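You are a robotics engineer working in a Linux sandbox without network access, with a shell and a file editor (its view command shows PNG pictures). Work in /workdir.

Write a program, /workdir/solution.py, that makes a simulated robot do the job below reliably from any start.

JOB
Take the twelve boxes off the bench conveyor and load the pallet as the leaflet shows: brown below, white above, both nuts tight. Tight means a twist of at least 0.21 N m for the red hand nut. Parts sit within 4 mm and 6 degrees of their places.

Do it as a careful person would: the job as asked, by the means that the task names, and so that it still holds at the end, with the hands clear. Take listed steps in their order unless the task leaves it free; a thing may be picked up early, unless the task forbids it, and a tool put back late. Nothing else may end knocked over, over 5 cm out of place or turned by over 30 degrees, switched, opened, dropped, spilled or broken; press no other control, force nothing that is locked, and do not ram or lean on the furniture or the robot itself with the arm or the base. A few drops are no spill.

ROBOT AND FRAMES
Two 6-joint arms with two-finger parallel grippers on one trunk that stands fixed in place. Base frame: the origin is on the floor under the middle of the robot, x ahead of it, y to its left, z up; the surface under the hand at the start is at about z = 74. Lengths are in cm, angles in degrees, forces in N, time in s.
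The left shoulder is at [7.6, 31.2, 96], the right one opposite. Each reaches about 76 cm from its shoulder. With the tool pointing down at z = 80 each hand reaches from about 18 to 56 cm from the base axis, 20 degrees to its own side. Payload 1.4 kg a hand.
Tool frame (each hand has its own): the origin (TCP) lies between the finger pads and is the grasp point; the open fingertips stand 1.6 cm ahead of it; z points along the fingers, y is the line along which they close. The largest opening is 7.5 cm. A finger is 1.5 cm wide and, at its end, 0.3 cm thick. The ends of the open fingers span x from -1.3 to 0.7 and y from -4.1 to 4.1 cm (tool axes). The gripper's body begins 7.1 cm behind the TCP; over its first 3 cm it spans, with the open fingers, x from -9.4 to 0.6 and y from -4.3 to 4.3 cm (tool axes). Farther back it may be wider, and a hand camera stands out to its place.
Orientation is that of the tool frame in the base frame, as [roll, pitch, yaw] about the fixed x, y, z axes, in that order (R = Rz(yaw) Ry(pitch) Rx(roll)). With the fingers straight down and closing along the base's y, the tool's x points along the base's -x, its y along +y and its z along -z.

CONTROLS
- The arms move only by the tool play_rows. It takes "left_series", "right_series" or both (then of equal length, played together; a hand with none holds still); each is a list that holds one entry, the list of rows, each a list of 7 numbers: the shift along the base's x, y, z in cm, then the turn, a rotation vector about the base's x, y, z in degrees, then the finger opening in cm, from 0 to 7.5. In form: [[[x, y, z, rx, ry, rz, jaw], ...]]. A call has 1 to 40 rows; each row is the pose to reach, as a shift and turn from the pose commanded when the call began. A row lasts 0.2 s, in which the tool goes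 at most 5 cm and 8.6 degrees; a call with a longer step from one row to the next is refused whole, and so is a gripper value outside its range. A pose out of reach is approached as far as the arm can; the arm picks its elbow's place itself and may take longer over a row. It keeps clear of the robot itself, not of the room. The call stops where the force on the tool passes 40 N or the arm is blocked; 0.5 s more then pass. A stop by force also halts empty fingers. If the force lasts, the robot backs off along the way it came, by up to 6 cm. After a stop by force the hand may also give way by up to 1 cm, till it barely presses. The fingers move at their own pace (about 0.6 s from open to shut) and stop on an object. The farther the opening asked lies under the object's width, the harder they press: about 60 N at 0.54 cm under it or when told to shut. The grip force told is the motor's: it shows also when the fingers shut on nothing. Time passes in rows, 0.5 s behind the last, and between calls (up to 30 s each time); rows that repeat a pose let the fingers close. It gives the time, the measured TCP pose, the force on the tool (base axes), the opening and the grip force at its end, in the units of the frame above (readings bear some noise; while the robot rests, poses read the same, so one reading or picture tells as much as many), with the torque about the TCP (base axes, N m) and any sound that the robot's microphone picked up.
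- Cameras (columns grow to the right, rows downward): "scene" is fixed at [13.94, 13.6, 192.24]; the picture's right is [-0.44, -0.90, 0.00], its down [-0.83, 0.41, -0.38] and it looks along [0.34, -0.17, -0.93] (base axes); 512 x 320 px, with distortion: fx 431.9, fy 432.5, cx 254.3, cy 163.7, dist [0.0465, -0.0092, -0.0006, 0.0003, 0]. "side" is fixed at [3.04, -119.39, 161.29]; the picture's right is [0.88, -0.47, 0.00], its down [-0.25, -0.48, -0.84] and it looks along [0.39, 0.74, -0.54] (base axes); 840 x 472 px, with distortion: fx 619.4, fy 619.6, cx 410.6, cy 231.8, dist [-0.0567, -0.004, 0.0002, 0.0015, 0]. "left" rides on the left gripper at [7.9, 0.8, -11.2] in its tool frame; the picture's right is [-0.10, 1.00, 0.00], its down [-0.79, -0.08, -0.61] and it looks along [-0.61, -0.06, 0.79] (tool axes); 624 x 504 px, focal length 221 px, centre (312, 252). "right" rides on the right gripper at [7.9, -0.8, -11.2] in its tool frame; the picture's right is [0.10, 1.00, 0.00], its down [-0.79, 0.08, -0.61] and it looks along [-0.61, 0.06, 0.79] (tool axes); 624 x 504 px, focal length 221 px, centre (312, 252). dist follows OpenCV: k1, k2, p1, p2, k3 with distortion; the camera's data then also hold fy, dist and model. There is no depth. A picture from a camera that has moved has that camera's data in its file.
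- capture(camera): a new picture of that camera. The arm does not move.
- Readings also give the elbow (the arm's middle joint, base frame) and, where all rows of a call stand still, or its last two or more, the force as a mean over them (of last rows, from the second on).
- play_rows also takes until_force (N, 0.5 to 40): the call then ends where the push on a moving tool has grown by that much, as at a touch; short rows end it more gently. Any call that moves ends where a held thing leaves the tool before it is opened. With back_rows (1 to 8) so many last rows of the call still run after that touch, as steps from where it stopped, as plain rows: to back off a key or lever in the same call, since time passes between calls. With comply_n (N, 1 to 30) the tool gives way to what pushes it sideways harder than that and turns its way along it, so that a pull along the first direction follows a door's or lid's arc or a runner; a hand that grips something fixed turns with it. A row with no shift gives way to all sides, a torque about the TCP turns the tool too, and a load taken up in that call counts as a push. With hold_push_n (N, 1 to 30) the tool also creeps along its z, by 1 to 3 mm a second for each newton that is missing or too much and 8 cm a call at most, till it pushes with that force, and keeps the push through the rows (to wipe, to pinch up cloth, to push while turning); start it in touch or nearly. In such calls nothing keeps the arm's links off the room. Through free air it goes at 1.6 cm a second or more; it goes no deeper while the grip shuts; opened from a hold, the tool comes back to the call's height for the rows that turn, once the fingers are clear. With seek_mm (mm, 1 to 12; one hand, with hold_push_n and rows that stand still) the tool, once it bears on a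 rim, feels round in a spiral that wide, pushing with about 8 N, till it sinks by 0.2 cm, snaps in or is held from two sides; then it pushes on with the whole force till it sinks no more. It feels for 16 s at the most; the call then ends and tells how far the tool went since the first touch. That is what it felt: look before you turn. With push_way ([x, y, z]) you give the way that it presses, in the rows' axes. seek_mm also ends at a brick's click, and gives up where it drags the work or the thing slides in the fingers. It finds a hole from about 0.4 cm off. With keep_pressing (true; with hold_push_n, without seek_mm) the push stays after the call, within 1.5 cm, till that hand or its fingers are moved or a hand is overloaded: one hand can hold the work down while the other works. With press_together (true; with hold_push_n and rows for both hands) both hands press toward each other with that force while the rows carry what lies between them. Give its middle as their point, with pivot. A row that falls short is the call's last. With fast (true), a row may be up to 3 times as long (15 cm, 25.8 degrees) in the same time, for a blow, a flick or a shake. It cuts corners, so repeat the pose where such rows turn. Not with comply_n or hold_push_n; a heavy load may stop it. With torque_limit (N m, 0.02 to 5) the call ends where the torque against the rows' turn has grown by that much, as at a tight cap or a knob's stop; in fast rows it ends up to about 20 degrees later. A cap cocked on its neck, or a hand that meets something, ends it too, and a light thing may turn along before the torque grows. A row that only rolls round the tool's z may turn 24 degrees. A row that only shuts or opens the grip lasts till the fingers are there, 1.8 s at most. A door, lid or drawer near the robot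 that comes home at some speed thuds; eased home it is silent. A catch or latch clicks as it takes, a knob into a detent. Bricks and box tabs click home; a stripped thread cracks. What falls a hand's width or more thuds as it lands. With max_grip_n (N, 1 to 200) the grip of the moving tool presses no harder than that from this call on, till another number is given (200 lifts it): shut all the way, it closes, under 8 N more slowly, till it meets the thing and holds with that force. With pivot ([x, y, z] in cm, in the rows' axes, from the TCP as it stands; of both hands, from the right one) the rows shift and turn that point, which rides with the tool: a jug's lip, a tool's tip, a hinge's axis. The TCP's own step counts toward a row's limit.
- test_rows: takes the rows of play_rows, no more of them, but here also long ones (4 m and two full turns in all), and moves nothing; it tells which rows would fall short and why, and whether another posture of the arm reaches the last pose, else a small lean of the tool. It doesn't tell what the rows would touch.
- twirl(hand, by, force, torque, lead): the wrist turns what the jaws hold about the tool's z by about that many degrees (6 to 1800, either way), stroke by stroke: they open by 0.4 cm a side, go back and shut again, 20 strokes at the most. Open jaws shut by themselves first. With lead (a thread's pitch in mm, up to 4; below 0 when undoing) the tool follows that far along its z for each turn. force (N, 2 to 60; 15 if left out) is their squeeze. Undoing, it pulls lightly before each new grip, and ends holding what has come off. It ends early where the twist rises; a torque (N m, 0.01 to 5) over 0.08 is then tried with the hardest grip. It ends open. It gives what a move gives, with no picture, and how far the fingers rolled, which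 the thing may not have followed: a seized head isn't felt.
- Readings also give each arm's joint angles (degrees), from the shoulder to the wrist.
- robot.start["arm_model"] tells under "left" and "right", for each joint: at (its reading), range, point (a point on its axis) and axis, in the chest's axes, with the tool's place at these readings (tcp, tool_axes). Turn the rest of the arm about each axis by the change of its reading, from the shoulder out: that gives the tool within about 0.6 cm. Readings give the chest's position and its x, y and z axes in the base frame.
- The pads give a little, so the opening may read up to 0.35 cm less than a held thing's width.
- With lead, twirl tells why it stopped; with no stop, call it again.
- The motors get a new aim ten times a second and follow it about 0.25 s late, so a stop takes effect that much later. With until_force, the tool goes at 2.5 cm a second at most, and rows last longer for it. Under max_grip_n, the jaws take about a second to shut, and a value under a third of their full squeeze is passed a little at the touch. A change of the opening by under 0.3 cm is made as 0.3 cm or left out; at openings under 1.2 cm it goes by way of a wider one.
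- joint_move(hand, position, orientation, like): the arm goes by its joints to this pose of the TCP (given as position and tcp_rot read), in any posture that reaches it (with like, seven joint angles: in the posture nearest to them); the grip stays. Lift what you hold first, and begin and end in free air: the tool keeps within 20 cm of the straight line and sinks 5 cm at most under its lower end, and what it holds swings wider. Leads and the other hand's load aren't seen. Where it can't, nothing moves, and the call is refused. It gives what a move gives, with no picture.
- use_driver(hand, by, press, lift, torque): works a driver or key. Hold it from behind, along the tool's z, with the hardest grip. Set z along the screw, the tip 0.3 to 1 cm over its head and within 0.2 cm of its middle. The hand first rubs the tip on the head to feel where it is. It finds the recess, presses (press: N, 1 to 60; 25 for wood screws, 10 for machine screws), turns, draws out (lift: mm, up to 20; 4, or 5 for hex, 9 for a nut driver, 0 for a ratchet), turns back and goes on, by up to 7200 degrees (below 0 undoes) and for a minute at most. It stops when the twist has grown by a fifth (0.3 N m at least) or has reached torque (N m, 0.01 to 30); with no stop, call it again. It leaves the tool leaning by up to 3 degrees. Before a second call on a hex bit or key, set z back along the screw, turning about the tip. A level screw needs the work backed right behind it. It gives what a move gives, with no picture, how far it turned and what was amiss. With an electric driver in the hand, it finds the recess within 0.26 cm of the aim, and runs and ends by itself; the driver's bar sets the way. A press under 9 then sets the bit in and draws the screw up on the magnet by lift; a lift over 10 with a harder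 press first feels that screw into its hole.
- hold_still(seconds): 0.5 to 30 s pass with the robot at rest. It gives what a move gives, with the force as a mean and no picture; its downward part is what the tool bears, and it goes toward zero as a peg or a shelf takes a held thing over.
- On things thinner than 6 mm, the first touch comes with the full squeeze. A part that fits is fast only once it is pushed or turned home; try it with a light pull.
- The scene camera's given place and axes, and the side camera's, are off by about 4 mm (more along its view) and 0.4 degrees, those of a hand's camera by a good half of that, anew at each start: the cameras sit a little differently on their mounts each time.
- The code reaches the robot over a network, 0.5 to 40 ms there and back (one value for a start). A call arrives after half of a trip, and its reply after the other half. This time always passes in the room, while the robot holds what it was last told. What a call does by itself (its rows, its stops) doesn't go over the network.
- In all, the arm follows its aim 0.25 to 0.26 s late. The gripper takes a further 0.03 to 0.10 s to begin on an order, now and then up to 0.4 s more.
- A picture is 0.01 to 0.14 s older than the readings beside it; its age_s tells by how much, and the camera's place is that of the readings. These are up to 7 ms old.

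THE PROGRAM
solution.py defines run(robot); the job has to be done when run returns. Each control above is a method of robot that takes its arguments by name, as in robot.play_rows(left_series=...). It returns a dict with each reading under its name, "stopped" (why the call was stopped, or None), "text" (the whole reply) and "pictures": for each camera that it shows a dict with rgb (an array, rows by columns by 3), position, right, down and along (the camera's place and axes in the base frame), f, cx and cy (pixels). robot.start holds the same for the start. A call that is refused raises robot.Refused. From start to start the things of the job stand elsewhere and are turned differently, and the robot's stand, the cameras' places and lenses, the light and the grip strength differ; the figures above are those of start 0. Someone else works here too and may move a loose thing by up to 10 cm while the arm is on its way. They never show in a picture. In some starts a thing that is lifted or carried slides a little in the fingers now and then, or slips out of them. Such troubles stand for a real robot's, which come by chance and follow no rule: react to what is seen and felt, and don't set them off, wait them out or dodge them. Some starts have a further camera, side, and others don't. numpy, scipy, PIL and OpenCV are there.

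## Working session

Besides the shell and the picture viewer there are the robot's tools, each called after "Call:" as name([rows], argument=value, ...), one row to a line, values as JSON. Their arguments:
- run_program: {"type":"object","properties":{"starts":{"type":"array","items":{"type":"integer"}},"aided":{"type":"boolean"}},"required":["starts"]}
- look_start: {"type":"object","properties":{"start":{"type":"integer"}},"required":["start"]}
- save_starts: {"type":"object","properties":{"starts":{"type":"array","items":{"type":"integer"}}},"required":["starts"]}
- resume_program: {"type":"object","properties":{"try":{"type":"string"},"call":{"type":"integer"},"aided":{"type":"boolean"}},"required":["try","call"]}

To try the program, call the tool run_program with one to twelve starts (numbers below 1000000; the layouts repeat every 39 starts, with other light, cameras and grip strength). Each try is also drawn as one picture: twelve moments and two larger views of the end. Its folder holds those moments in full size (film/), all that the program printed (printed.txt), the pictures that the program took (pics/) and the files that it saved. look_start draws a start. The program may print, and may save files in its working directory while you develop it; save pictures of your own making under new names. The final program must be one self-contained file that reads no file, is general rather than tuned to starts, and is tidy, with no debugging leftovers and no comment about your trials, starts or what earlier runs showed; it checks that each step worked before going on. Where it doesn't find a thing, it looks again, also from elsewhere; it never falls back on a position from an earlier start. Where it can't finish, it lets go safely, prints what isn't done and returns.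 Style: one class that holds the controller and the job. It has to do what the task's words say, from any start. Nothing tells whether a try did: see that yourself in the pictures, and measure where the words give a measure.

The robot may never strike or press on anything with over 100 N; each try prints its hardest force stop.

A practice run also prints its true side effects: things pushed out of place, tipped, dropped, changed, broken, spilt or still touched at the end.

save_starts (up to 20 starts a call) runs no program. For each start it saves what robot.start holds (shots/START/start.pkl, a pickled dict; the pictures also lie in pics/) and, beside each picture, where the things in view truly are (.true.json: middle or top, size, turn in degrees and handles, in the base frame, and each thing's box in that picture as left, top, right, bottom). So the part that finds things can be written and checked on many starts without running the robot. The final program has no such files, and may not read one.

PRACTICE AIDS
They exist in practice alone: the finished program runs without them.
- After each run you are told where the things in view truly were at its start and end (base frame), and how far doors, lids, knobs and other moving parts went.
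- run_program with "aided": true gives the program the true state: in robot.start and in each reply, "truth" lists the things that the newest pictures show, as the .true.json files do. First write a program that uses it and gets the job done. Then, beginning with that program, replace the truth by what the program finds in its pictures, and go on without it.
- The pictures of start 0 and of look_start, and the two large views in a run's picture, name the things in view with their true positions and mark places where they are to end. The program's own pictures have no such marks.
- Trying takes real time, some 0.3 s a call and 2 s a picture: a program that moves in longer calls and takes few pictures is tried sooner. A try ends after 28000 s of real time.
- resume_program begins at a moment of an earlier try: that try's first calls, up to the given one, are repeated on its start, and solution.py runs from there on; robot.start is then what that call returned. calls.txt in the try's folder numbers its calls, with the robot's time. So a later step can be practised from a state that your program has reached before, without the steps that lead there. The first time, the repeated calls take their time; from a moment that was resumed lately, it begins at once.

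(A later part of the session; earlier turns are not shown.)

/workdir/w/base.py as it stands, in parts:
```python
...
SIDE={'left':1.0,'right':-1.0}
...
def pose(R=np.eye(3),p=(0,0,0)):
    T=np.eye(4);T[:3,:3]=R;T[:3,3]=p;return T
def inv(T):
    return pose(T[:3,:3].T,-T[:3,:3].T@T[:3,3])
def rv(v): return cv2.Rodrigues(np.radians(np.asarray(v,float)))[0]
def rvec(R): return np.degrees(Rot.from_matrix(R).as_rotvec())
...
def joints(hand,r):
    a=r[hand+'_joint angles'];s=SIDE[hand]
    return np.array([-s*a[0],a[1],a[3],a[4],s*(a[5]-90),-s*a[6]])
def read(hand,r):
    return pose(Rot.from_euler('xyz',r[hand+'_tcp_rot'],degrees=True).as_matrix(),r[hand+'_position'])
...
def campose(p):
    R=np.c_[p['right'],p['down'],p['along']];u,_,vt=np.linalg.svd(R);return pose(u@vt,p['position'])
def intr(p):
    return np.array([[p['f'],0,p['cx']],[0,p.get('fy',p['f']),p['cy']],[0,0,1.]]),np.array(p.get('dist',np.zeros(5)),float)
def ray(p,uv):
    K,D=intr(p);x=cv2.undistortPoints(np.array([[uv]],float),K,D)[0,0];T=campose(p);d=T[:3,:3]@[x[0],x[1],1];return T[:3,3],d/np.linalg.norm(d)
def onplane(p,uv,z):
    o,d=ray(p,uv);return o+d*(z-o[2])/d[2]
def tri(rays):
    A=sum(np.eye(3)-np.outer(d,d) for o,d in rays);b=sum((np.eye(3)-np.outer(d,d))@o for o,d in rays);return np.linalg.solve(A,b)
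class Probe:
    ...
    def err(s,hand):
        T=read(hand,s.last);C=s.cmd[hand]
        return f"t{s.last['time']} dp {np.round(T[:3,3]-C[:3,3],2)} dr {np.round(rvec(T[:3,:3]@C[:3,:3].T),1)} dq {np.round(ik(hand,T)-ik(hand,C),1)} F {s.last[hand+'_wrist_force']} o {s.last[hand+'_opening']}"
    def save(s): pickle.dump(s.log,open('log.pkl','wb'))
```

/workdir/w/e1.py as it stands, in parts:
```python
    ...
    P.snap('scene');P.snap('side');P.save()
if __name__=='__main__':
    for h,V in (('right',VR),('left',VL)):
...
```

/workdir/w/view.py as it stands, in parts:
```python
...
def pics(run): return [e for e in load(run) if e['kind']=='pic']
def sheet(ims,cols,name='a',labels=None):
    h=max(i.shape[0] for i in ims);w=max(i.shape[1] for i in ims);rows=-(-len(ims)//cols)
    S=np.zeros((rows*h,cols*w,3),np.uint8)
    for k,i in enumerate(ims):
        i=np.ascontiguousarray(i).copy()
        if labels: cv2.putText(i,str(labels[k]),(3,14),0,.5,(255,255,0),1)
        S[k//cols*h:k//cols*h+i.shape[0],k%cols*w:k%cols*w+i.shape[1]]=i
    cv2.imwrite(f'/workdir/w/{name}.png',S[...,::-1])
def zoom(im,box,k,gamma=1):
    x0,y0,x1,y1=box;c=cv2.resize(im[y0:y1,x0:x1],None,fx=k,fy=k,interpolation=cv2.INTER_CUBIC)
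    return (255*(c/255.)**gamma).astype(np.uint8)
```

View /workdir/w/b.png

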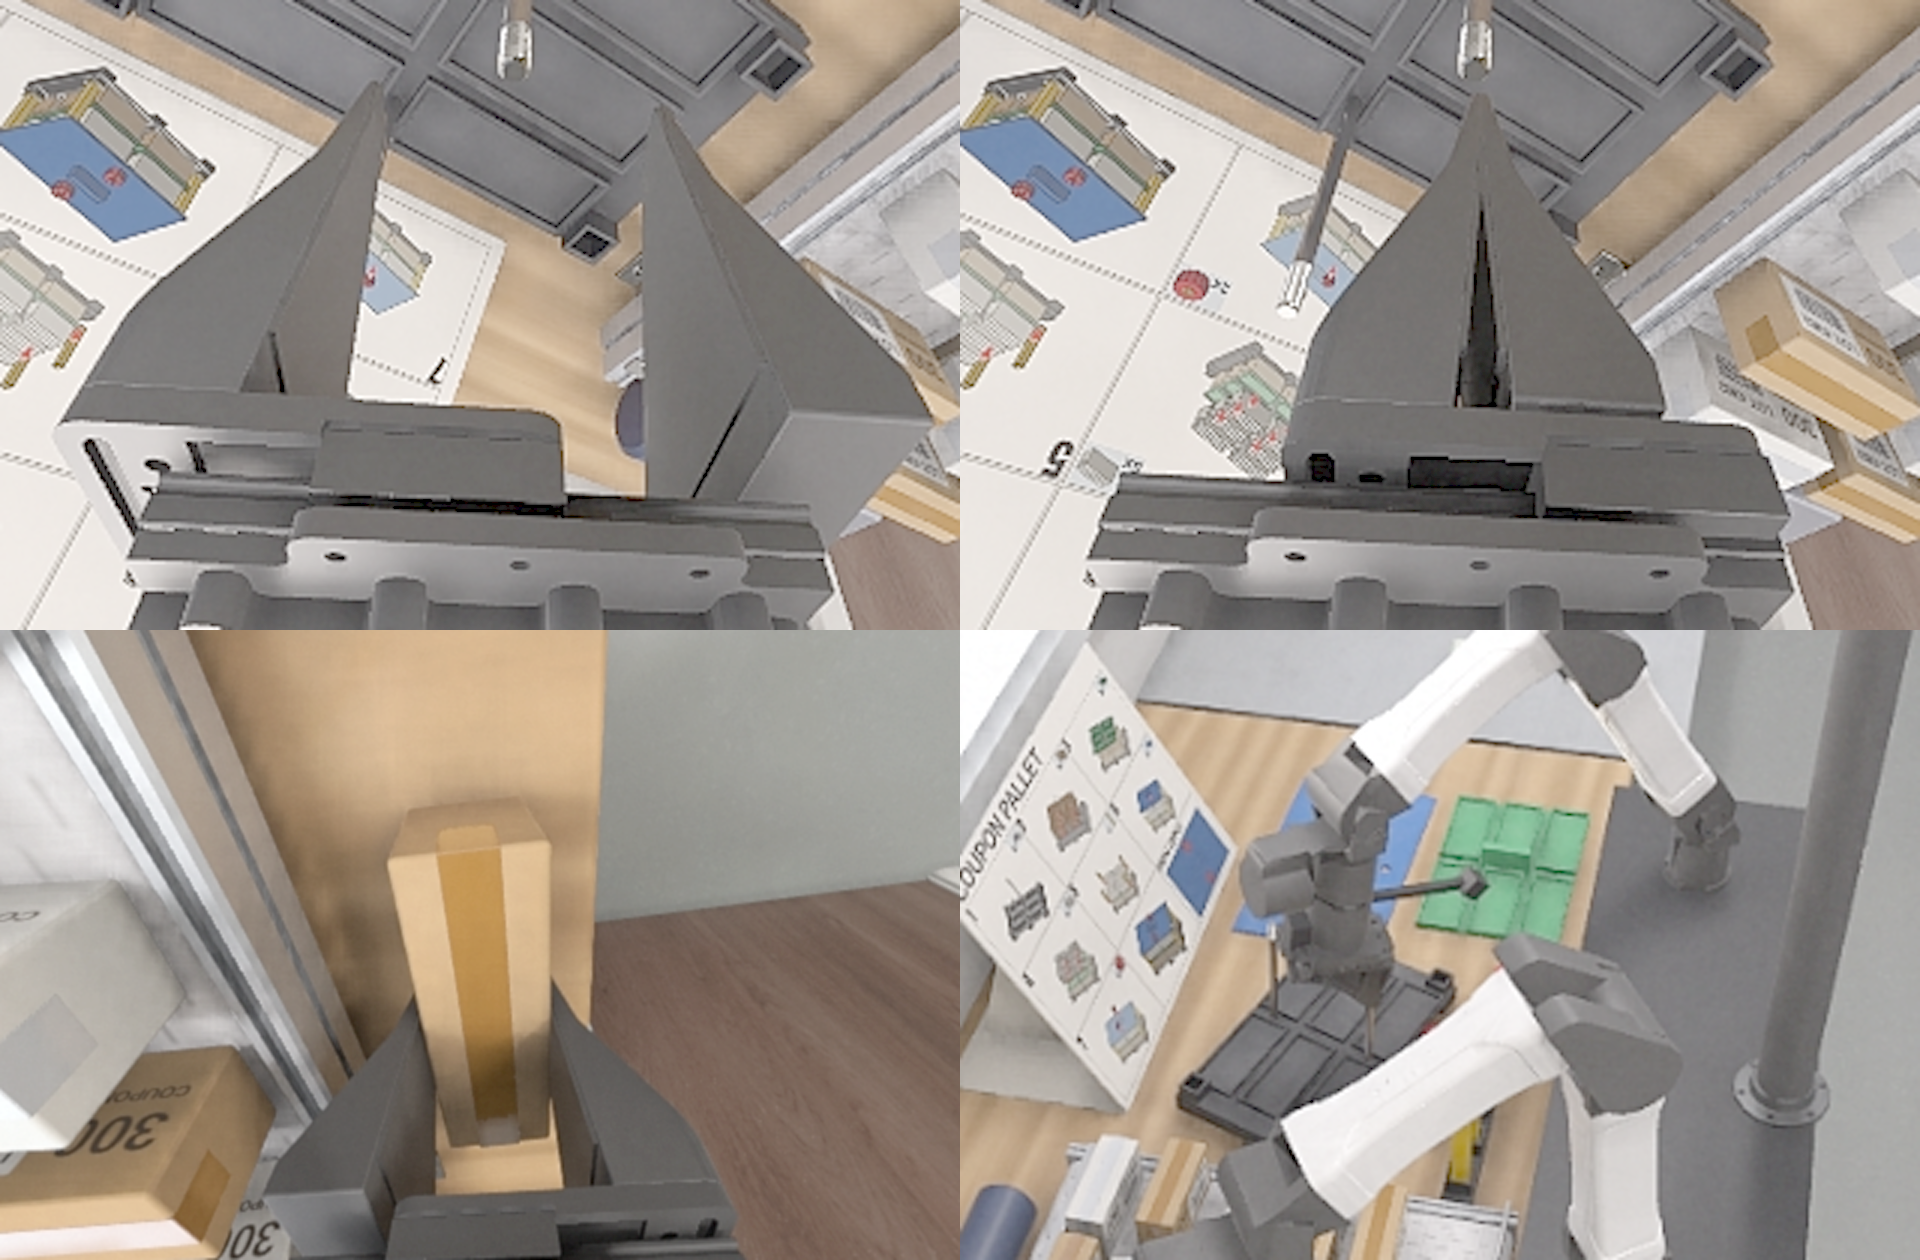

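```bash
cd /workdir/w; cat > t2.py <<'EOF'
from base import *;from view import *
np.set_printoptions(precision=2,suppress=True,linewidth=200)
P=pics(6);e=P[11];T=inv(read('right',e['reply']))
def r(uv,op):
    o,d=ray(e['pic'],np.array(uv)/3+[139.5,189.5]);return T[:3,:3]@o+T[:3,3]-[0,op/2,0],T[:3,:3]@d
for a,b in [((665,105),(526,95)),((700,165),(548,150)),((912,378),(696,358)),((928,420),(705,402)),((792,408),(555,392))]:
    print('R',tri([r(a,6),r(b,0)]))
for a,b in [((372,80),(514,94)),((322,142),(490,158)),((120,322),(358,335)),((78,388),(335,400))]:
    print('L',tri([r(a,-6),r(b,0)]))
for op,L in((6,[(658,105),(690,200),(765,365),(650,125),(643,170),(646,300),(648,490)]),(-6,[(380,82),(340,190),(272,332),(388,120),(383,170),(365,290),(348,400)])):
  for a in L:
    o,d=r(a,op);print(op,a,o-d*o[1]/d[1])
P=pics(5)
ims=[]
for k in(-2,-1):
    p=P[k]['pic'];K,D=intr(p);Ti=inv(campose(p))
    xs,ys=np.meshgrid(np.arange(72,12,-.08),np.arange(46,8,-.08),indexing='ij')
    X=np.stack([xs,ys,xs*0+79],-1).reshape(-1,3)
    uv=cv2.projectPoints(X,cv2.Rodrigues(Ti[:3,:3])[0],Ti[:3,3],K,D)[0].reshape(*xs.shape,2).astype(np.float32)
    ims.append(cv2.remap(p['rgb'],uv-.5,None,cv2.INTER_CUBIC))
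ims=[np.hstack(ims),zoom(P[33]['pic']['rgb'],(160,30,540,330),2.5,.7)]
sheet(ims,2,'b')
EOF
python3 t2.py
```

```text
R [1.   0.14 1.11]
R [ 0.8   0.57 -0.69]
R [ 1.    2.36 -5.65]
R [ 0.8   2.43 -6.17]
R [ 1.08  0.43 -6.33]
L [ 0.97 -0.11  1.14]
L [ 1.09 -0.54 -1.43]
L [ 1.02 -2.11 -5.6 ]
L [ 0.86 -2.23 -6.48]
6 (658, 105) [0.99 0.   1.14]
6 (690, 200) [ 1.03  0.   -2.18]
6 (765, 365) [ 1.55  0.   -6.08]
6 (650, 125) [0.34 0.   1.35]
6 (643, 170) [-0.65  0.    0.99]
6 (646, 300) [-2.16  0.   -1.6 ]
6 (648, 490) [-4.16  0.   -4.68]
-6 (380, 82) [0.79 0.   1.46]
-6 (340, 190) [ 0.94  0.   -2.53]
-6 (272, 332) [ 1.59  0.   -6.09]
-6 (388, 120) [-0.73  0.    2.34]
-6 (383, 170) [-1.57  0.    1.45]
-6 (365, 290) [-2.89  0.   -1.18]
-6 (348, 400) [-3.87  0.   -3.29]
```

View /workdir/w/b.png

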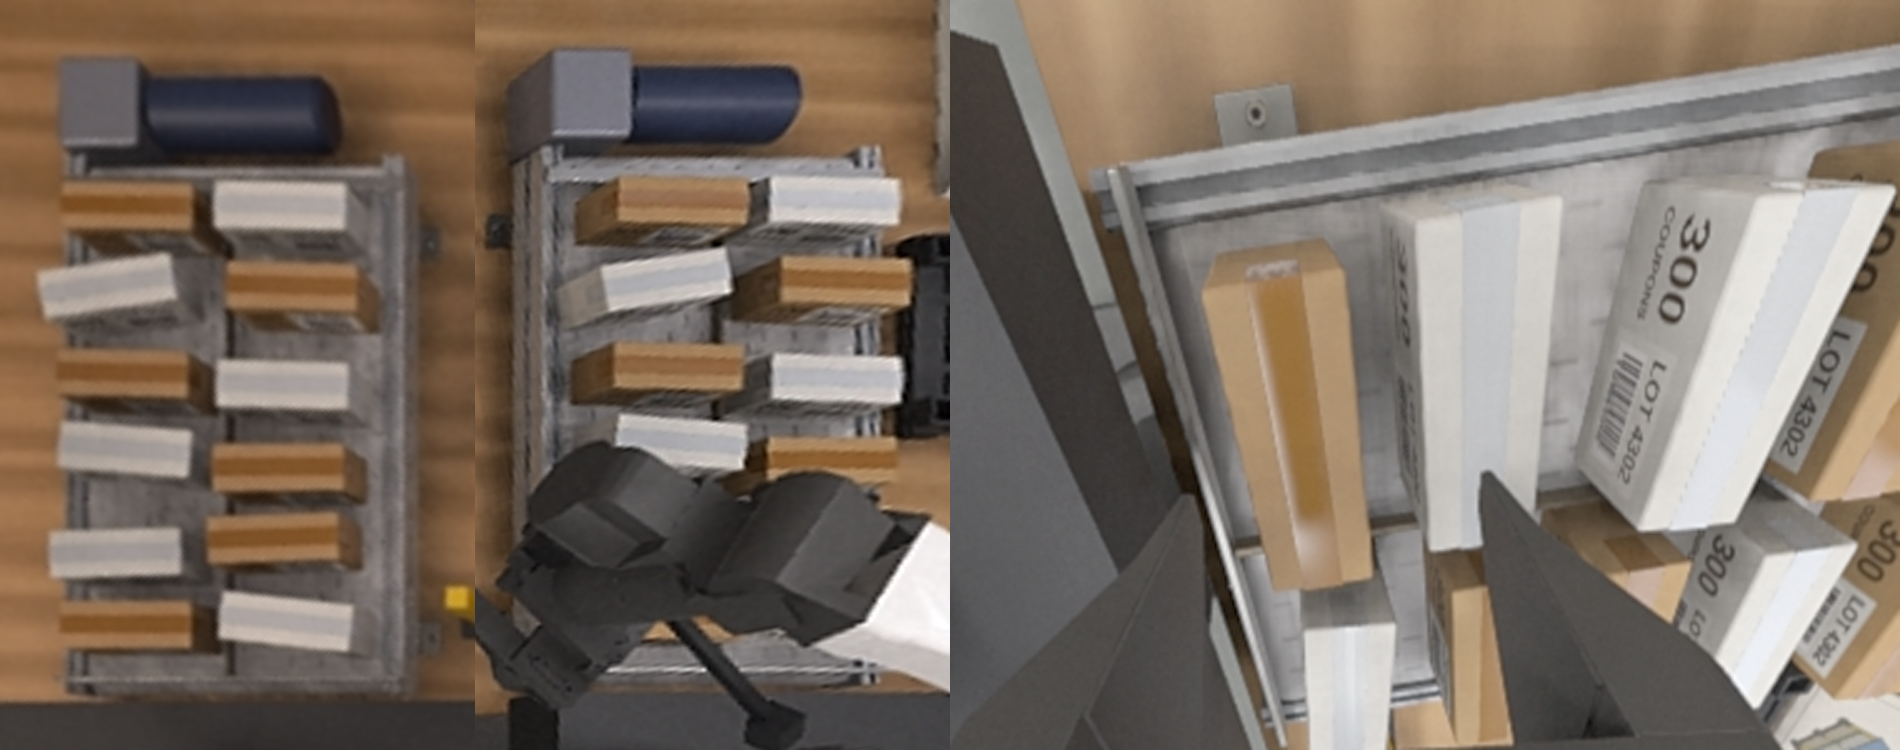

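```bash
cd /workdir/w; cat > vis.py <<'EOF'
from base import *
from types import SimpleNamespace as NS
PAINTS={'void':(110,110,105),'wood':(160,118,76),'black':(52,52,55),'green':(55,135,80),'blue':(52,90,160),'yellow':(205,165,25),'red':(200,35,45),
 'brass':(190,150,70),'bore':(25,18,12),'brown':(180,132,82),'brown tape':(165,108,42),'white':(200,200,195),'white tape':(183,187,195),'steel':(95,88,82),'thread':(170,168,160),
 'belt':(135,135,137),'alloy':(140,142,148),'motor':(35,42,70),'card':(170,168,160),'grip':(42,42,42),'hole':(110,80,55)}
NAMES=list(PAINTS);COLOURS=np.array([PAINTS[n] for n in NAMES],np.float32)
def loft(lower,upper,paint):
    lower,upper=np.array(lower,float),np.array(upper,float);n=len(lower)
    return [(upper,paint),(lower[::-1],paint)]+[(np.array([lower[i],lower[(i+1)%n],upper[(i+1)%n],upper[i]]),paint) for i in range(n)]
def rect(x,y,a,b,z): return np.array([[x-a/2,y-b/2,z],[x+a/2,y-b/2,z],[x+a/2,y+b/2,z],[x-a/2,y+b/2,z]])
def ring(x,y,r,z,n=12):
    t=np.arange(n)*2*np.pi/n;r=r*2/(1+np.cos(np.pi/n));return np.c_[x+r*np.cos(t),y+r*np.sin(t),np.full(n,z)]
def block(x,y,a,b,z0,z1,paint): return loft(rect(x,y,a,b,z0),rect(x,y,a,b,z1),paint)
def rod(x,y,r,z0,z1,paint,n=12): return loft(ring(x,y,r,z0,n),ring(x,y,r,z1,n),paint)
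def fence(x,y,a,b,wall,z0,z1,paint):
    A,B=a+2*wall,b+2*wall
    loops=[rect(x,y,A,B,z0),rect(x,y,A,B,z1),rect(x,y,a,b,z1),rect(x,y,a,b,z0)]
    return [f for lo,hi in zip(loops,loops[1:]) for f in loft(lo,hi,paint)[2:]]
def shape(faces):
    normals=np.array([np.cross(v,np.roll(v,-1,0)).sum(0) for v,_ in faces]);normals/=np.linalg.norm(normals,axis=1)[:,None]
    offsets=np.array([v.mean(0)@n for (v,_),n in zip(faces,normals)])
    keys={};surface=[keys.setdefault((p,*np.round(n,2)+0.,round(d,2)+0.),len(keys)) for (_,p),n,d in zip(faces,normals,offsets)]
    return NS(points=np.vstack([v for v,_ in faces]),first=np.cumsum([0]+[len(v) for v,_ in faces]),normals=normals,offsets=offsets,surface=surface,
              paints=np.array([NAMES.index(k[0]) for k in keys]),facing=np.array([k[1:4] for k in keys]))
G0=dict(deck_l=28.4,deck_w=16.0,run_h=1.4,deck_h=2.0,run_w=2.8,run_l=16.4,so_x=13.0,so_y=6.8,so_in=1.8,so_wall=.3,so_h=1.4,po_x=6.1,po_y=5.6,po_l=10.4,po_w=4.0,po_wall=.3,po_h=.4,rod_y=5.6,rod_r=.4,rod_h=15.55,thr=1.6,
 pl_l=23.4,pl_w=16.0,pl_t=.4,pp_x=6.1,pp_y=5.6,pp_l=10.4,pp_w=4.0,pp_wall=.3,pp_h=.4,ph_l=5.6,ph_w=1.2,ph_h=3.6,pl_hy=5.6,pl_hr=.55,
 lid_l=28.4,lid_w=16.0,lid_t=.4,lh_l=6.4,lh_w=1.2,lh_h=3.4,lid_hy=5.6,lid_hr=.55,nut_r=1.6,nut_h=1.6,nut_b=.6,nut_i=.38,
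 rk_l=21.6,rk_w=3.2,rk_t=.5,rk_in=1.9,rk_wall=.3,rk_h=1.9,post_w=1.6,post_h=11.3,box_l=10,box_w=3.6,box_h=5.4,tape=1.4,tape_d=1.8,
 cv_l=43.2,cv_w=27.2,cv_in=24.4,cv_h=5.4,stop_x=-20.2,stop_h=7,div_h=6)
def shapes(g):
    g=NS(**g);S={}
    f=block(0,0,g.deck_l,g.deck_w,g.run_h,g.deck_h,'black')
    for i in(-1,0,1): f+=block(i*(g.deck_l-g.run_w)/2,0,g.run_w,g.run_l,0,g.run_h,'black')
    for i in(-1,1):
        for j in(-1,0,1): f+=fence(i*g.po_x,j*g.po_y,g.po_l,g.po_w,g.po_wall,g.deck_h,g.deck_h+g.po_h,'black')
        for j in(-1,1): f+=fence(i*g.so_x,j*g.so_y,g.so_in,g.so_in,g.so_wall,g.deck_h,g.deck_h+g.so_h,'black')
        f+=rod(0,i*g.rod_y,g.rod_r,g.deck_h,g.rod_h-g.thr,'steel',8)+rod(0,i*g.rod_y,g.rod_r,g.rod_h-g.thr,g.rod_h,'thread',8)
    S['pallet']=f
    f=block(0,0,g.pl_l,g.pl_w,0,g.pl_t,'green')+block(0,0,g.ph_w,g.ph_l,g.pl_t,g.ph_h,'green')
    for i in(-1,1):
        for j in(-1,0,1): f+=fence(i*g.pp_x,j*g.pp_y,g.pp_l,g.pp_w,g.pp_wall,g.pl_t,g.pl_t+g.pp_h,'green')
        f.append((ring(0,i*g.pl_hy,g.pl_hr,g.pl_t+.01),'hole'))
    S['plate']=f
    S['lid']=block(0,0,g.lid_l,g.lid_w,0,g.lid_t,'blue')+block(0,0,g.lh_l,g.lh_w,g.lid_t,g.lh_h,'blue')+[(ring(0,i*g.lid_hy,g.lid_hr,g.lid_t+.01),'hole') for i in(-1,1)]
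    S['nut']=rod(0,0,g.nut_r,0,g.nut_h,'red',16)+[(ring(0,0,g.nut_b,g.nut_h+.01),'brass'),(ring(0,0,g.nut_i,g.nut_h+.02),'bore')]
    S['rack']=block(0,0,g.rk_w,g.rk_l,0,g.rk_t,'black')+[x for i in range(4) for x in fence(0,(i-1.5)*5.2,g.rk_in,g.rk_in,g.rk_wall,g.rk_t,g.rk_h,'black')]
    S['post']=block(0,0,g.post_w,g.post_w,0,g.post_h,'yellow')
    for c in('brown','white'):
        t=block(0,0,g.box_l+.02,g.tape,g.box_h-g.tape_d,g.box_h+.01,c+' tape')
        S[c]=block(0,0,g.box_l,g.box_w,0,g.box_h,c)+[t[0],t[3],t[5]]
    f=block(0,0,g.cv_l-1,g.cv_in,1,5,'belt')+block(g.stop_x,0,.3,g.cv_w,5,g.stop_h,'alloy')+block(0,0,40,.3,5,g.div_h,'steel')
    for i in(-1,1): f+=block(0,i*(g.cv_w+g.cv_in)/4,g.cv_l,(g.cv_w-g.cv_in)/2,.5,g.cv_h,'alloy')
    S['conveyor']=f+block(25.2,10.6,6.6,6.4,0,7,'alloy')+block(25,0,5,15,1,6,'motor')
    S['bench']=[(rect(0,0,63,115,0),'wood')]
    S['leaflet']=[(np.array([[0,21,0],[0,-21,0],[14.8,-21,26.3],[14.8,21,26.3]],float),'card')]
    for s in(-1,1):
        lv=[rect((a+.75)/2,s*t/2,.75-a,t,z) for z,a,t in((-7.1,-6.4,2.4),(-5.6,-5.4,2.3),(-1.0,-2.45,.55),(1.5,-.8,.25))]
        S['finger',s]=[x for a,b in zip(lv,lv[1:]) for x in loft(a,b,'grip')]
    return {k:shape(v) for k,v in S.items()}
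def view_of(p):
    K,D=intr(p);K[:2,2]-=.5;rgb=np.asarray(p['rgb'],np.uint8)
    if D.any(): rgb=cv2.undistort(rgb,K,D)
    return NS(K=K,rgb=rgb.astype(np.float32),eye=campose(p))
def render(view,items,S=2):
    H,W=S*np.array(view.rgb.shape[:2]);f=S*np.diag(view.K)[:2];c=S*view.K[:2,2]+(S-1)/2
    ids=np.zeros((H,W),np.int16);near=np.zeros((H,W),np.float32)
    X,Y=np.arange(W,dtype=np.float32),np.arange(H,dtype=np.float32)[:,None]
    paints,owner,up,edges=[0],[-1],[1.],[]
    for k,(sh,T) in enumerate(items):
        M=inv(view.eye)@T;pts=sh.points@M[:3,:3].T+M[:3,3];N=sh.normals@M[:3,:3].T;D=sh.offsets+N@M[:3,3]
        base=len(paints);paints+=list(sh.paints);owner+=[k]*len(sh.paints);up+=list(sh.facing@T[2,:3])
        for i in np.flatnonzero(D<-1e-3):
            v=pts[sh.first[i]:sh.first[i+1]]
            if v[:,2].min()<1:
                out=[]
                for a,b in zip(v,np.roll(v,-1,0)):
                    if a[2]>=1: out.append(a)
                    if (a[2]>=1)!=(b[2]>=1): out.append(a+(b-a)*(1-a[2])/(b[2]-a[2]))
                if len(out)<3: continue
                v=np.array(out)
            uv=v[:,:2]/v[:,2:]*f+c
            x0,y0=np.maximum(np.ceil(uv.min(0)),0).astype(int);x1,y1=np.minimum(np.ceil(uv.max(0)),(W,H)).astype(int)
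            if x0>=x1 or y0>=y1: continue
            nxt=np.arange(1,len(v)+1)%len(v);d=uv[nxt]-uv;y=Y[y0:y1];x=X[x0:x1]
            cross=(uv[:,0]+(y-uv[:,1])*(d[:,0]/np.where(d[:,1]==0,1,d[:,1]))).astype(np.float32)
            a,b,e=(N[i]/D[i]).tolist()
            w=(x-float(c[0]))*float(a/f[0])+((y-float(c[1]))*float(b/f[1])+e)
            m=(x>=cross[:,d[:,1]>0].max(1)[:,None])&(x<cross[:,d[:,1]<0].min(1)[:,None])&(w>near[y0:y1,x0:x1])
            np.copyto(near[y0:y1,x0:x1],w,where=m);ids[y0:y1,x0:x1][m]=base+sh.surface[i]
            edges.append(np.hstack([v,v[nxt],np.tile([base+sh.surface[i],i],(len(v),1))]))
    return NS(ids=ids,near=near,S=S,paints=np.array(paints),owner=np.array(owner),up=np.array(up),edges=np.vstack(edges))
def at(scene,field,uv):
    H,W=field.shape;ij=np.rint(uv*scene.S+(scene.S-1)/2).astype(int)
    return field[np.clip(ij[...,1],0,H-1),np.clip(ij[...,0],0,W-1)]
def edge_points(view,scene,gap=4.):
    H,W=view.rgb.shape[:2];f=np.diag(view.K)[:2];c=view.K[:2,2];E=scene.edges
    a,b=E[:,:2]/E[:,2:3]*f+c,E[:,3:5]/E[:,5:6]*f+c;L=np.linalg.norm(b-a,axis=1)
    n=np.where(L>1,np.clip(L//gap,1,600),0).astype(int);i=np.repeat(np.arange(len(E)),n)
    t=(np.arange(len(i))-np.repeat(np.cumsum(n)-n,n)+.5)/n[i]
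    uv=a[i]+(b-a)[i]*t[:,None];w=(1-t)/E[i,2]+t/E[i,5];d=(b-a)[i]/L[i,None];nr=np.c_[-d[:,1],d[:,0]];s=E[i,6].astype(int)
    o=at(scene,scene.ids,uv+.5*nr)
    keep=(uv>3).all(1)&(uv<(W-4,H-4)).all(1)&(at(scene,scene.ids,uv-.5*nr)==s)&(o!=s)&(at(scene,scene.near,uv+.5*nr)<w*1.02)
    k=np.flatnonzero(keep)
    key=np.c_[uv[k]//(gap*.75),np.minimum(s,o)[k],np.maximum(s,o)[k]];k=k[np.unique(key,axis=0,return_index=True)[1]]
    return NS(uv=uv[k],n=nr[k],X=np.c_[(uv[k]-c)/f,np.ones(len(k))]/w[k,None],inner=s[k],outer=o[k],face=E[i[k],7].astype(int),span=np.minimum(L[i[k]],gap),owner=scene.owner[s[k]])
def select(e,m): return NS(**{k:v[m] for k,v in vars(e).items()})
OPP=np.array([[.58,.58,.58],[1.4,-1.4,0],[.8,.8,-1.6]],np.float32)
def paint(view,scene,learn):
    S=scene.S;col=COLOURS[scene.paints]*(.62+.38*np.clip(scene.up,0,1))[:,None].astype(np.float32)
    ids=scene.ids[::S,::S];k=np.ones((3,3),np.uint8)
    pure=(cv2.erode(scene.ids,k)==cv2.dilate(scene.ids,k))[::S,::S]
    m=(pure&(ids>0))[::3,::3]
    col*=np.median(view.rgb[::3,::3][m]/col[ids[::3,::3][m]],axis=0)
    if learn:
        i=ids[pure];n=np.bincount(i,minlength=len(col))[:,None];px=view.rgb[pure]
        col=((np.stack([np.bincount(i,px[:,c],len(col)) for c in range(3)],1)+4*col)/(n+4)).astype(np.float32)
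    return cv2.GaussianBlur(cv2.resize(col[scene.ids],None,fx=1/S,fy=1/S,interpolation=cv2.INTER_AREA),(0,0),.6)
def profiles(img,e,R):
    d=np.arange(-R-.5,R+1)[None,:,None]*e.n[:,None]+e.uv[:,None];t=(np.c_[e.n[:,1],-e.n[:,0]]*e.span[:,None]/3)[:,None]
    p=sum(cv2.remap(img,(d+k*t).astype(np.float32),None,cv2.INTER_LINEAR,borderMode=cv2.BORDER_REPLICATE) for k in(-1,0,1))/3
    return np.diff(p,axis=1)@OPP.T
def match(view,drawn,e,R,C=4):
    win=np.array([.35,.85,1,.85,.35],np.float32)
    t=profiles(drawn,e,2);r=np.lib.stride_tricks.sliding_window_view(profiles(view.rgb,e,R+3),5,axis=1)
    tn=np.sqrt(np.einsum('nkc,k->n',t*t,win))[:,None]+1e-3
    c=np.einsum('ndck,nkc->nd',r,t*win[:,None])/tn
    q=c/np.sqrt(np.einsum('ndck,k->nd',r*r,win)+9+(.3*tn)**2)
    a,b,d=c[:,:-2],c[:,1:-1],c[:,2:]
    q=np.where((b>a)&(b>=d)&(tn>2),q[:,1:-1]*np.minimum(1,(3*tn+5)/np.maximum(b,1))**.5,0)
    pos=np.arange(-R,R+1)+np.clip((a-d)/(2*np.minimum(a-2*b+d,-1e-6)),-.5,.5)
    o=np.argsort(-q,axis=1)[:,:C]
    e.shift=np.take_along_axis(pos,o,1);e.good=np.clip((np.take_along_axis(q,o,1)-.45)/.45,0,1)**2;e.contrast=tn[:,0]
    return e
def field(img,eps=6.,s=1.):
    g=cv2.GaussianBlur(img,(0,0),s)@OPP.T
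    G=np.concatenate([cv2.Sobel(g,-1,1,0,scale=1/8),cv2.Sobel(g,-1,0,1,scale=1/8)],2)
    return G/np.sqrt((G*G).sum(2,keepdims=True)+eps**2)
def coarse(view,drawn,mask,R=32,rolls=(-6,-4,-2,0,2,4,6)):
    half=lambda a:cv2.resize(a,None,fx=.5,fy=.5,interpolation=cv2.INTER_AREA)
    r=R//2;F=np.pad(field(half(view.rgb))*half(view.valid.astype(np.float32))[...,None],((r,r),(r,r),(0,0)));best=(-1,)
    for a in rolls:
        M=cv2.getRotationMatrix2D(tuple(view.K[:2,2]/2),a,1);w=lambda i:cv2.warpAffine(half(i),M,half(i).shape[1::-1],borderMode=cv2.BORDER_REPLICATE)
        T=field(w(drawn))*w(mask.astype(np.float32))[...,None]
        c=sum(cv2.matchTemplate(np.ascontiguousarray(F[...,k:k+3]),np.ascontiguousarray(T[...,k:k+3]),cv2.TM_CCORR) for k in(0,3))
        y,x=np.unravel_index(c.argmax(),c.shape)
        if c.max()/(T*T).sum()>best[0]:
            M=cv2.getRotationMatrix2D(tuple(view.K[:2,2]),a,1);M[:,2]+=2*(x-r),2*(y-r);best=(c.max()/(T*T).sum(),M)
    return best
def pull(view,e):
    "gradient of each point's shift along its normal with respect to its place in the world"
    f=np.diag(view.K)[:2];g=e.n*f/e.X[:,2:];g=np.c_[g,-(g*e.X[:,:2]).sum(1)/e.X[:,2]]
    return g@view.eye[:3,:3].T,e.X@view.eye[:3,:3].T+view.eye[:3,3]
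def twist_rows(g,X,c): return np.c_[g,np.radians(np.cross(X-c,g))]
def nudge(T,d): return pose(rv(d[3:])@T[:3,:3],T[:3,3]+d[:3])
def soft(e,pred,s):
    p=e.good*np.exp(-.5*((e.shift-pred[:,None])/s)**2);t=p.sum(1)
    return (p*e.shift).sum(1)/(t+1e-9),t/(t+.25)
def overlay(view,e,w=None,k=2,gamma=.6):
    im=(255*(cv2.resize(view.rgb,None,fx=k,fy=k,interpolation=cv2.INTER_CUBIC).clip(0,255)/255)**gamma).astype(np.uint8)
    for i,p in enumerate(e.uv):
        cv2.circle(im,tuple(np.rint((p*k+(k-1)/2)*16).astype(int).tolist()),14,(0,255,0) if w is None or w[i]>.4 else (255,0,255),-1,cv2.LINE_AA,4)
    return im
EOF
cat > cal.py <<'EOF'
from vis import *;from view import *
np.set_printoptions(precision=2,suppress=True,linewidth=200)
def flat(x,y,z,yaw=0): return pose(rv([0,0,yaw]),(x,y,z))
def world6():
    P=pics(5);W=[]
    for t in P[-2]['truth']:
        k={'tra':'pallet','bro':'brown','whi':'white','lay':'plate'}.get(t['name'][:3])
        if k: W.append([k,flat(*t['centre'][:2],t['foot_top_z'][0],t['yaw'])])
    W+=[['post',flat(24,7.3-5.2*i,74.5)] for i in range(4)]+[['rack',flat(24,-.5,74)],['conveyor',flat(38.3,27,74)],['bench',flat(47.7,-6.5,74)],['leaflet',flat(58.6,-16.4,74)]]
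    p=P[-2]['pic'];hsv=cv2.cvtColor(p['rgb'],cv2.COLOR_RGB2HSV).astype(int)
    n,l,st,ce=cv2.connectedComponentsWithStats((((hsv[...,0]<5)|(hsv[...,0]>170))&(hsv[...,1]>150)).astype(np.uint8))
    for i in np.argsort(-st[:,4])[1:3]: W.append(['nut',flat(*onplane(p,ce[i]+.5,75)[:2],74)])
    n,l,st,ce=cv2.connectedComponentsWithStats(((abs(hsv[...,0]-112)<10)&(hsv[...,1]>100)).astype(np.uint8))
    i=np.argsort(-st[:,4])[1];pts=np.array([onplane(p,u[::-1]+.5,74.4)[:2] for u in np.argwhere(l==i)],np.float32);c,s,a=cv2.minAreaRect(pts)
    W.append(['lid',flat(*c,74,a+90*(s[0]<s[1]))]);return W
def items(S,W,v):
    it=[(S[k],T) for k,T in W]
    if v.hand: it+=[(S['finger',s],v.eye@inv(v.mount)@pose(p=(0,s*v.op/2,0))) for s in(-1,1)]
    return it
def mk(e):
    v=view_of(e['pic']);v.hand=e['cam'] if e['cam'] in SIDE else None;v.given=v.eye.copy()
    if v.hand:
        v.rgb=v.rgb[:330];v.read=read(v.hand,e['reply']);v.mount=inv(v.read)@v.eye;v.op=e['reply'][v.hand+'_opening'];v.q=joints(v.hand,e['reply'])
    return v
def look(S,W,v,R,learn,skip=('bench','leaflet')):
    sc=render(v,items(S,W,v));e=edge_points(v,sc)
    v.valid=cv2.dilate((sc.owner[sc.ids[::2,::2]]>=len(W)).astype(np.uint8),np.ones((13,13)))==0
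    if v.hand: v.valid[312:,130:490]=False
    use=np.array([k not in skip for k,_ in W]+[False]*3)
    ij=np.rint(e.uv).astype(int);e=select(e,use[e.owner]&v.valid[ij[:,1],ij[:,0]])
    dr=paint(v,sc,learn);e=match(v,dr,e,R);return sc,dr,select(e,e.contrast>3)
def fitcam(S,W,v,first=True):
    L=np.diag(1/np.array([1.5]*3+[4]*3)**2);sk=('bench','leaflet','conveyor')
    if first:
      for R in (32,12):
        sc,dr,e=look(S,W,v,2,False,sk);m=np.zeros(v.rgb.shape[:2],np.uint8);ij=np.rint(e.uv).astype(int);m[ij[:,1],ij[:,0]]=1
        s,M=coarse(v,dr,cv2.dilate(m,np.ones((9,9)))*v.valid,R)
        g,X=pull(v,e);J=-twist_rows(g,X,v.eye[:3,3]);r=((e.uv@M[:,:2].T+M[:,2]-e.uv)*e.n).sum(1)
        v.eye=nudge(v.eye,np.linalg.solve(J.T@J/len(r)*1+L,J.T@r/len(r)*1))
    for R,learn,sig in ((12,0,(6,4,3)),(8,0,(4,3,2)),(5,0,(2,1.5,1)),(3,1,(1,.7))) if first else ((3,1,(1,.7)),):
        sc,dr,e=look(S,W,v,R,learn,sk);g,X=pull(v,e);J=-twist_rows(g,X,v.eye[:3,3]);d=np.zeros(6)
        for s in sig:
            for _ in range(4):
                r,w=soft(e,J@d,s);w2=w/s**2/5;d=np.linalg.solve(J.T@(J*w2[:,None])+L,J.T@(w2*r))
        v.eye=nudge(v.eye,d)
    return e,w
if __name__=='__main__':
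    W=world6();S=shapes(G0);V=[];ims=[]
    for i,p in enumerate(pics(5)):
        if i in(1,2,3,4): continue
        v=mk(p);v.i=i;t=time.time();e,w=fitcam(S,W,v);V.append(v)
        print(i,len(w),round((w>.4).mean(),2),v.eye[:3,3]-v.given[:3,3],rvec(v.eye[:3,:3]@v.given[:3,:3].T),round(time.time()-t,1))
        if i in(11,17,19,31):ims.append(overlay(v,e,w,1.5))
    sheet(ims,2);pickle.dump((G0,W,V),open('cal0.pkl','wb'))
EOF
python3 cal.py
```

```text
0 2743 0.58 [-0.02  0.08 -0.28] [-0.34 -1.09 -1.78] 0.5
5 391 0.38 [ 0.83 -0.08  0.14] [ 2.57  3.52 -1.93] 0.4
6 1890 0.34 [-0.66  0.58 -0.57] [-0.72 -1.47 -2.67] 0.4
7 1544 0.41 [-0.28  0.1  -0.45] [-0.45 -1.21 -2.16] 0.4
8 1577 0.48 [-0.26  0.26 -0.96] [-0.58  1.29 -1.93] 0.4
9 1601 0.53 [ 0.48 -0.28 -1.22] [-0.54  1.36 -1.4 ] 0.4
10 2580 0.5 [ 0.07  0.32 -0.12] [-0.97 -0.61 -1.8 ] 0.4
11 2182 0.47 [-0.03  0.48 -0.12] [-1.16 -0.85 -1.65] 0.4
12 1569 0.47 [0.23 0.1  0.33] [-0.71  0.85 -1.54] 0.4
13 1547 0.3 [ 0.79 -0.17 -0.24] [-0.91  1.25 -1.39] 0.4
14 2418 0.58 [-0.02  0.34 -0.33] [-0.87 -1.43 -1.91] 0.4
15 1128 0.42 [-0.42  0.3   0.07] [-0.99 -1.43 -2.03] 0.4
16 1371 0.48 [-0.48  0.24 -0.17] [-0.37 -1.76 -1.91] 0.4
17 2211 0.63 [-0.22  0.45 -0.48] [-0.39 -1.67 -1.93] 0.4
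18 3097 0.6 [-0.16  0.58 -0.42] [-0.65 -1.53 -1.75] 0.5
19 2394 0.54 [ 0.27  0.11 -0.25] [ 0.19 -0.3  -1.48] 0.4
20 1237 0.69 [ 0.22  0.22 -0.14] [ 0.72 -0.09 -1.51] 0.4
21 1992 0.55 [-0.64  0.15  0.03] [-0.3  -0.87 -2.1 ] 0.4
22 1613 0.49 [-0.62  0.55  0.25] [-0.75 -1.18 -1.77] 0.4
23 1699 0.51 [-0.7   0.35  0.2 ] [-0.65 -1.48 -1.94] 0.4
24 1314 0.5 [-0.65  0.05  0.3 ] [-1.1  -1.52 -2.16] 0.4
25 1541 0.44 [-0.68  0.09  0.15] [-0.64 -1.48 -2.19] 0.4
26 2318 0.58 [ 0.25  0.32 -0.23] [-0.71 -0.69 -1.82] 0.4
27 2365 0.56 [-0.12  0.12 -0.45] [-0.19 -1.29 -1.67] 0.4
28 1401 0.44 [ 1.21 -0.22 -0.04] [-0.55  1.43 -1.4 ] 0.4
29 2539 0.78 [-0.64 -0.11 -0.71] [ 0.37 -3.99 -1.32] 0.4
30 2570 0.75 [-0.59 -0.03 -0.81] [ 0.01 -3.83 -1.13] 0.4
31 2026 0.76 [-0.78 -0.34 -0.02] [-0.44 -4.11 -1.03] 0.4
32 1839 0.77 [-0.73 -0.44 -0.07] [-1.09 -4.1  -1.16] 0.4
33 1361 0.74 [-0.66 -0.32  0.13] [-0.05 -4.39 -1.32] 0.4
34 1800 0.79 [-0.77 -0.49  0.17] [ 0.07 -4.04 -1.24] 0.4
35 837 0.68 [-0.37 -0.22 -0.02] [ 0.81 -3.25 -1.16] 0.4
36 1986 0.81 [-1.02  0.19  0.04] [ 0.01 -4.54 -1.4 ] 0.4
37 1799 0.81 [-0.87 -0.84 -0.73] [-2.13 -3.13 -1.12] 0.5
38 2002 0.6 [-0.81 -0.99 -0.21] [-1.89 -3.27 -1.05] 0.5
39 2541 0.79 [-0.63 -0.11 -0.75] [ 0.32 -4.03 -1.39] 0.4
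40 1084 0.84 [-1.22  0.93 -0.67] [ 3.27 -2.1  -1.42] 0.4
41 1579 0.68 [ 0.83 -1.05 -0.02] [ 0.4   0.   -0.05] 0.4
42 1471 0.59 [ 0.86 -0.26  1.14] [0.15 0.4  0.09] 0.6
```

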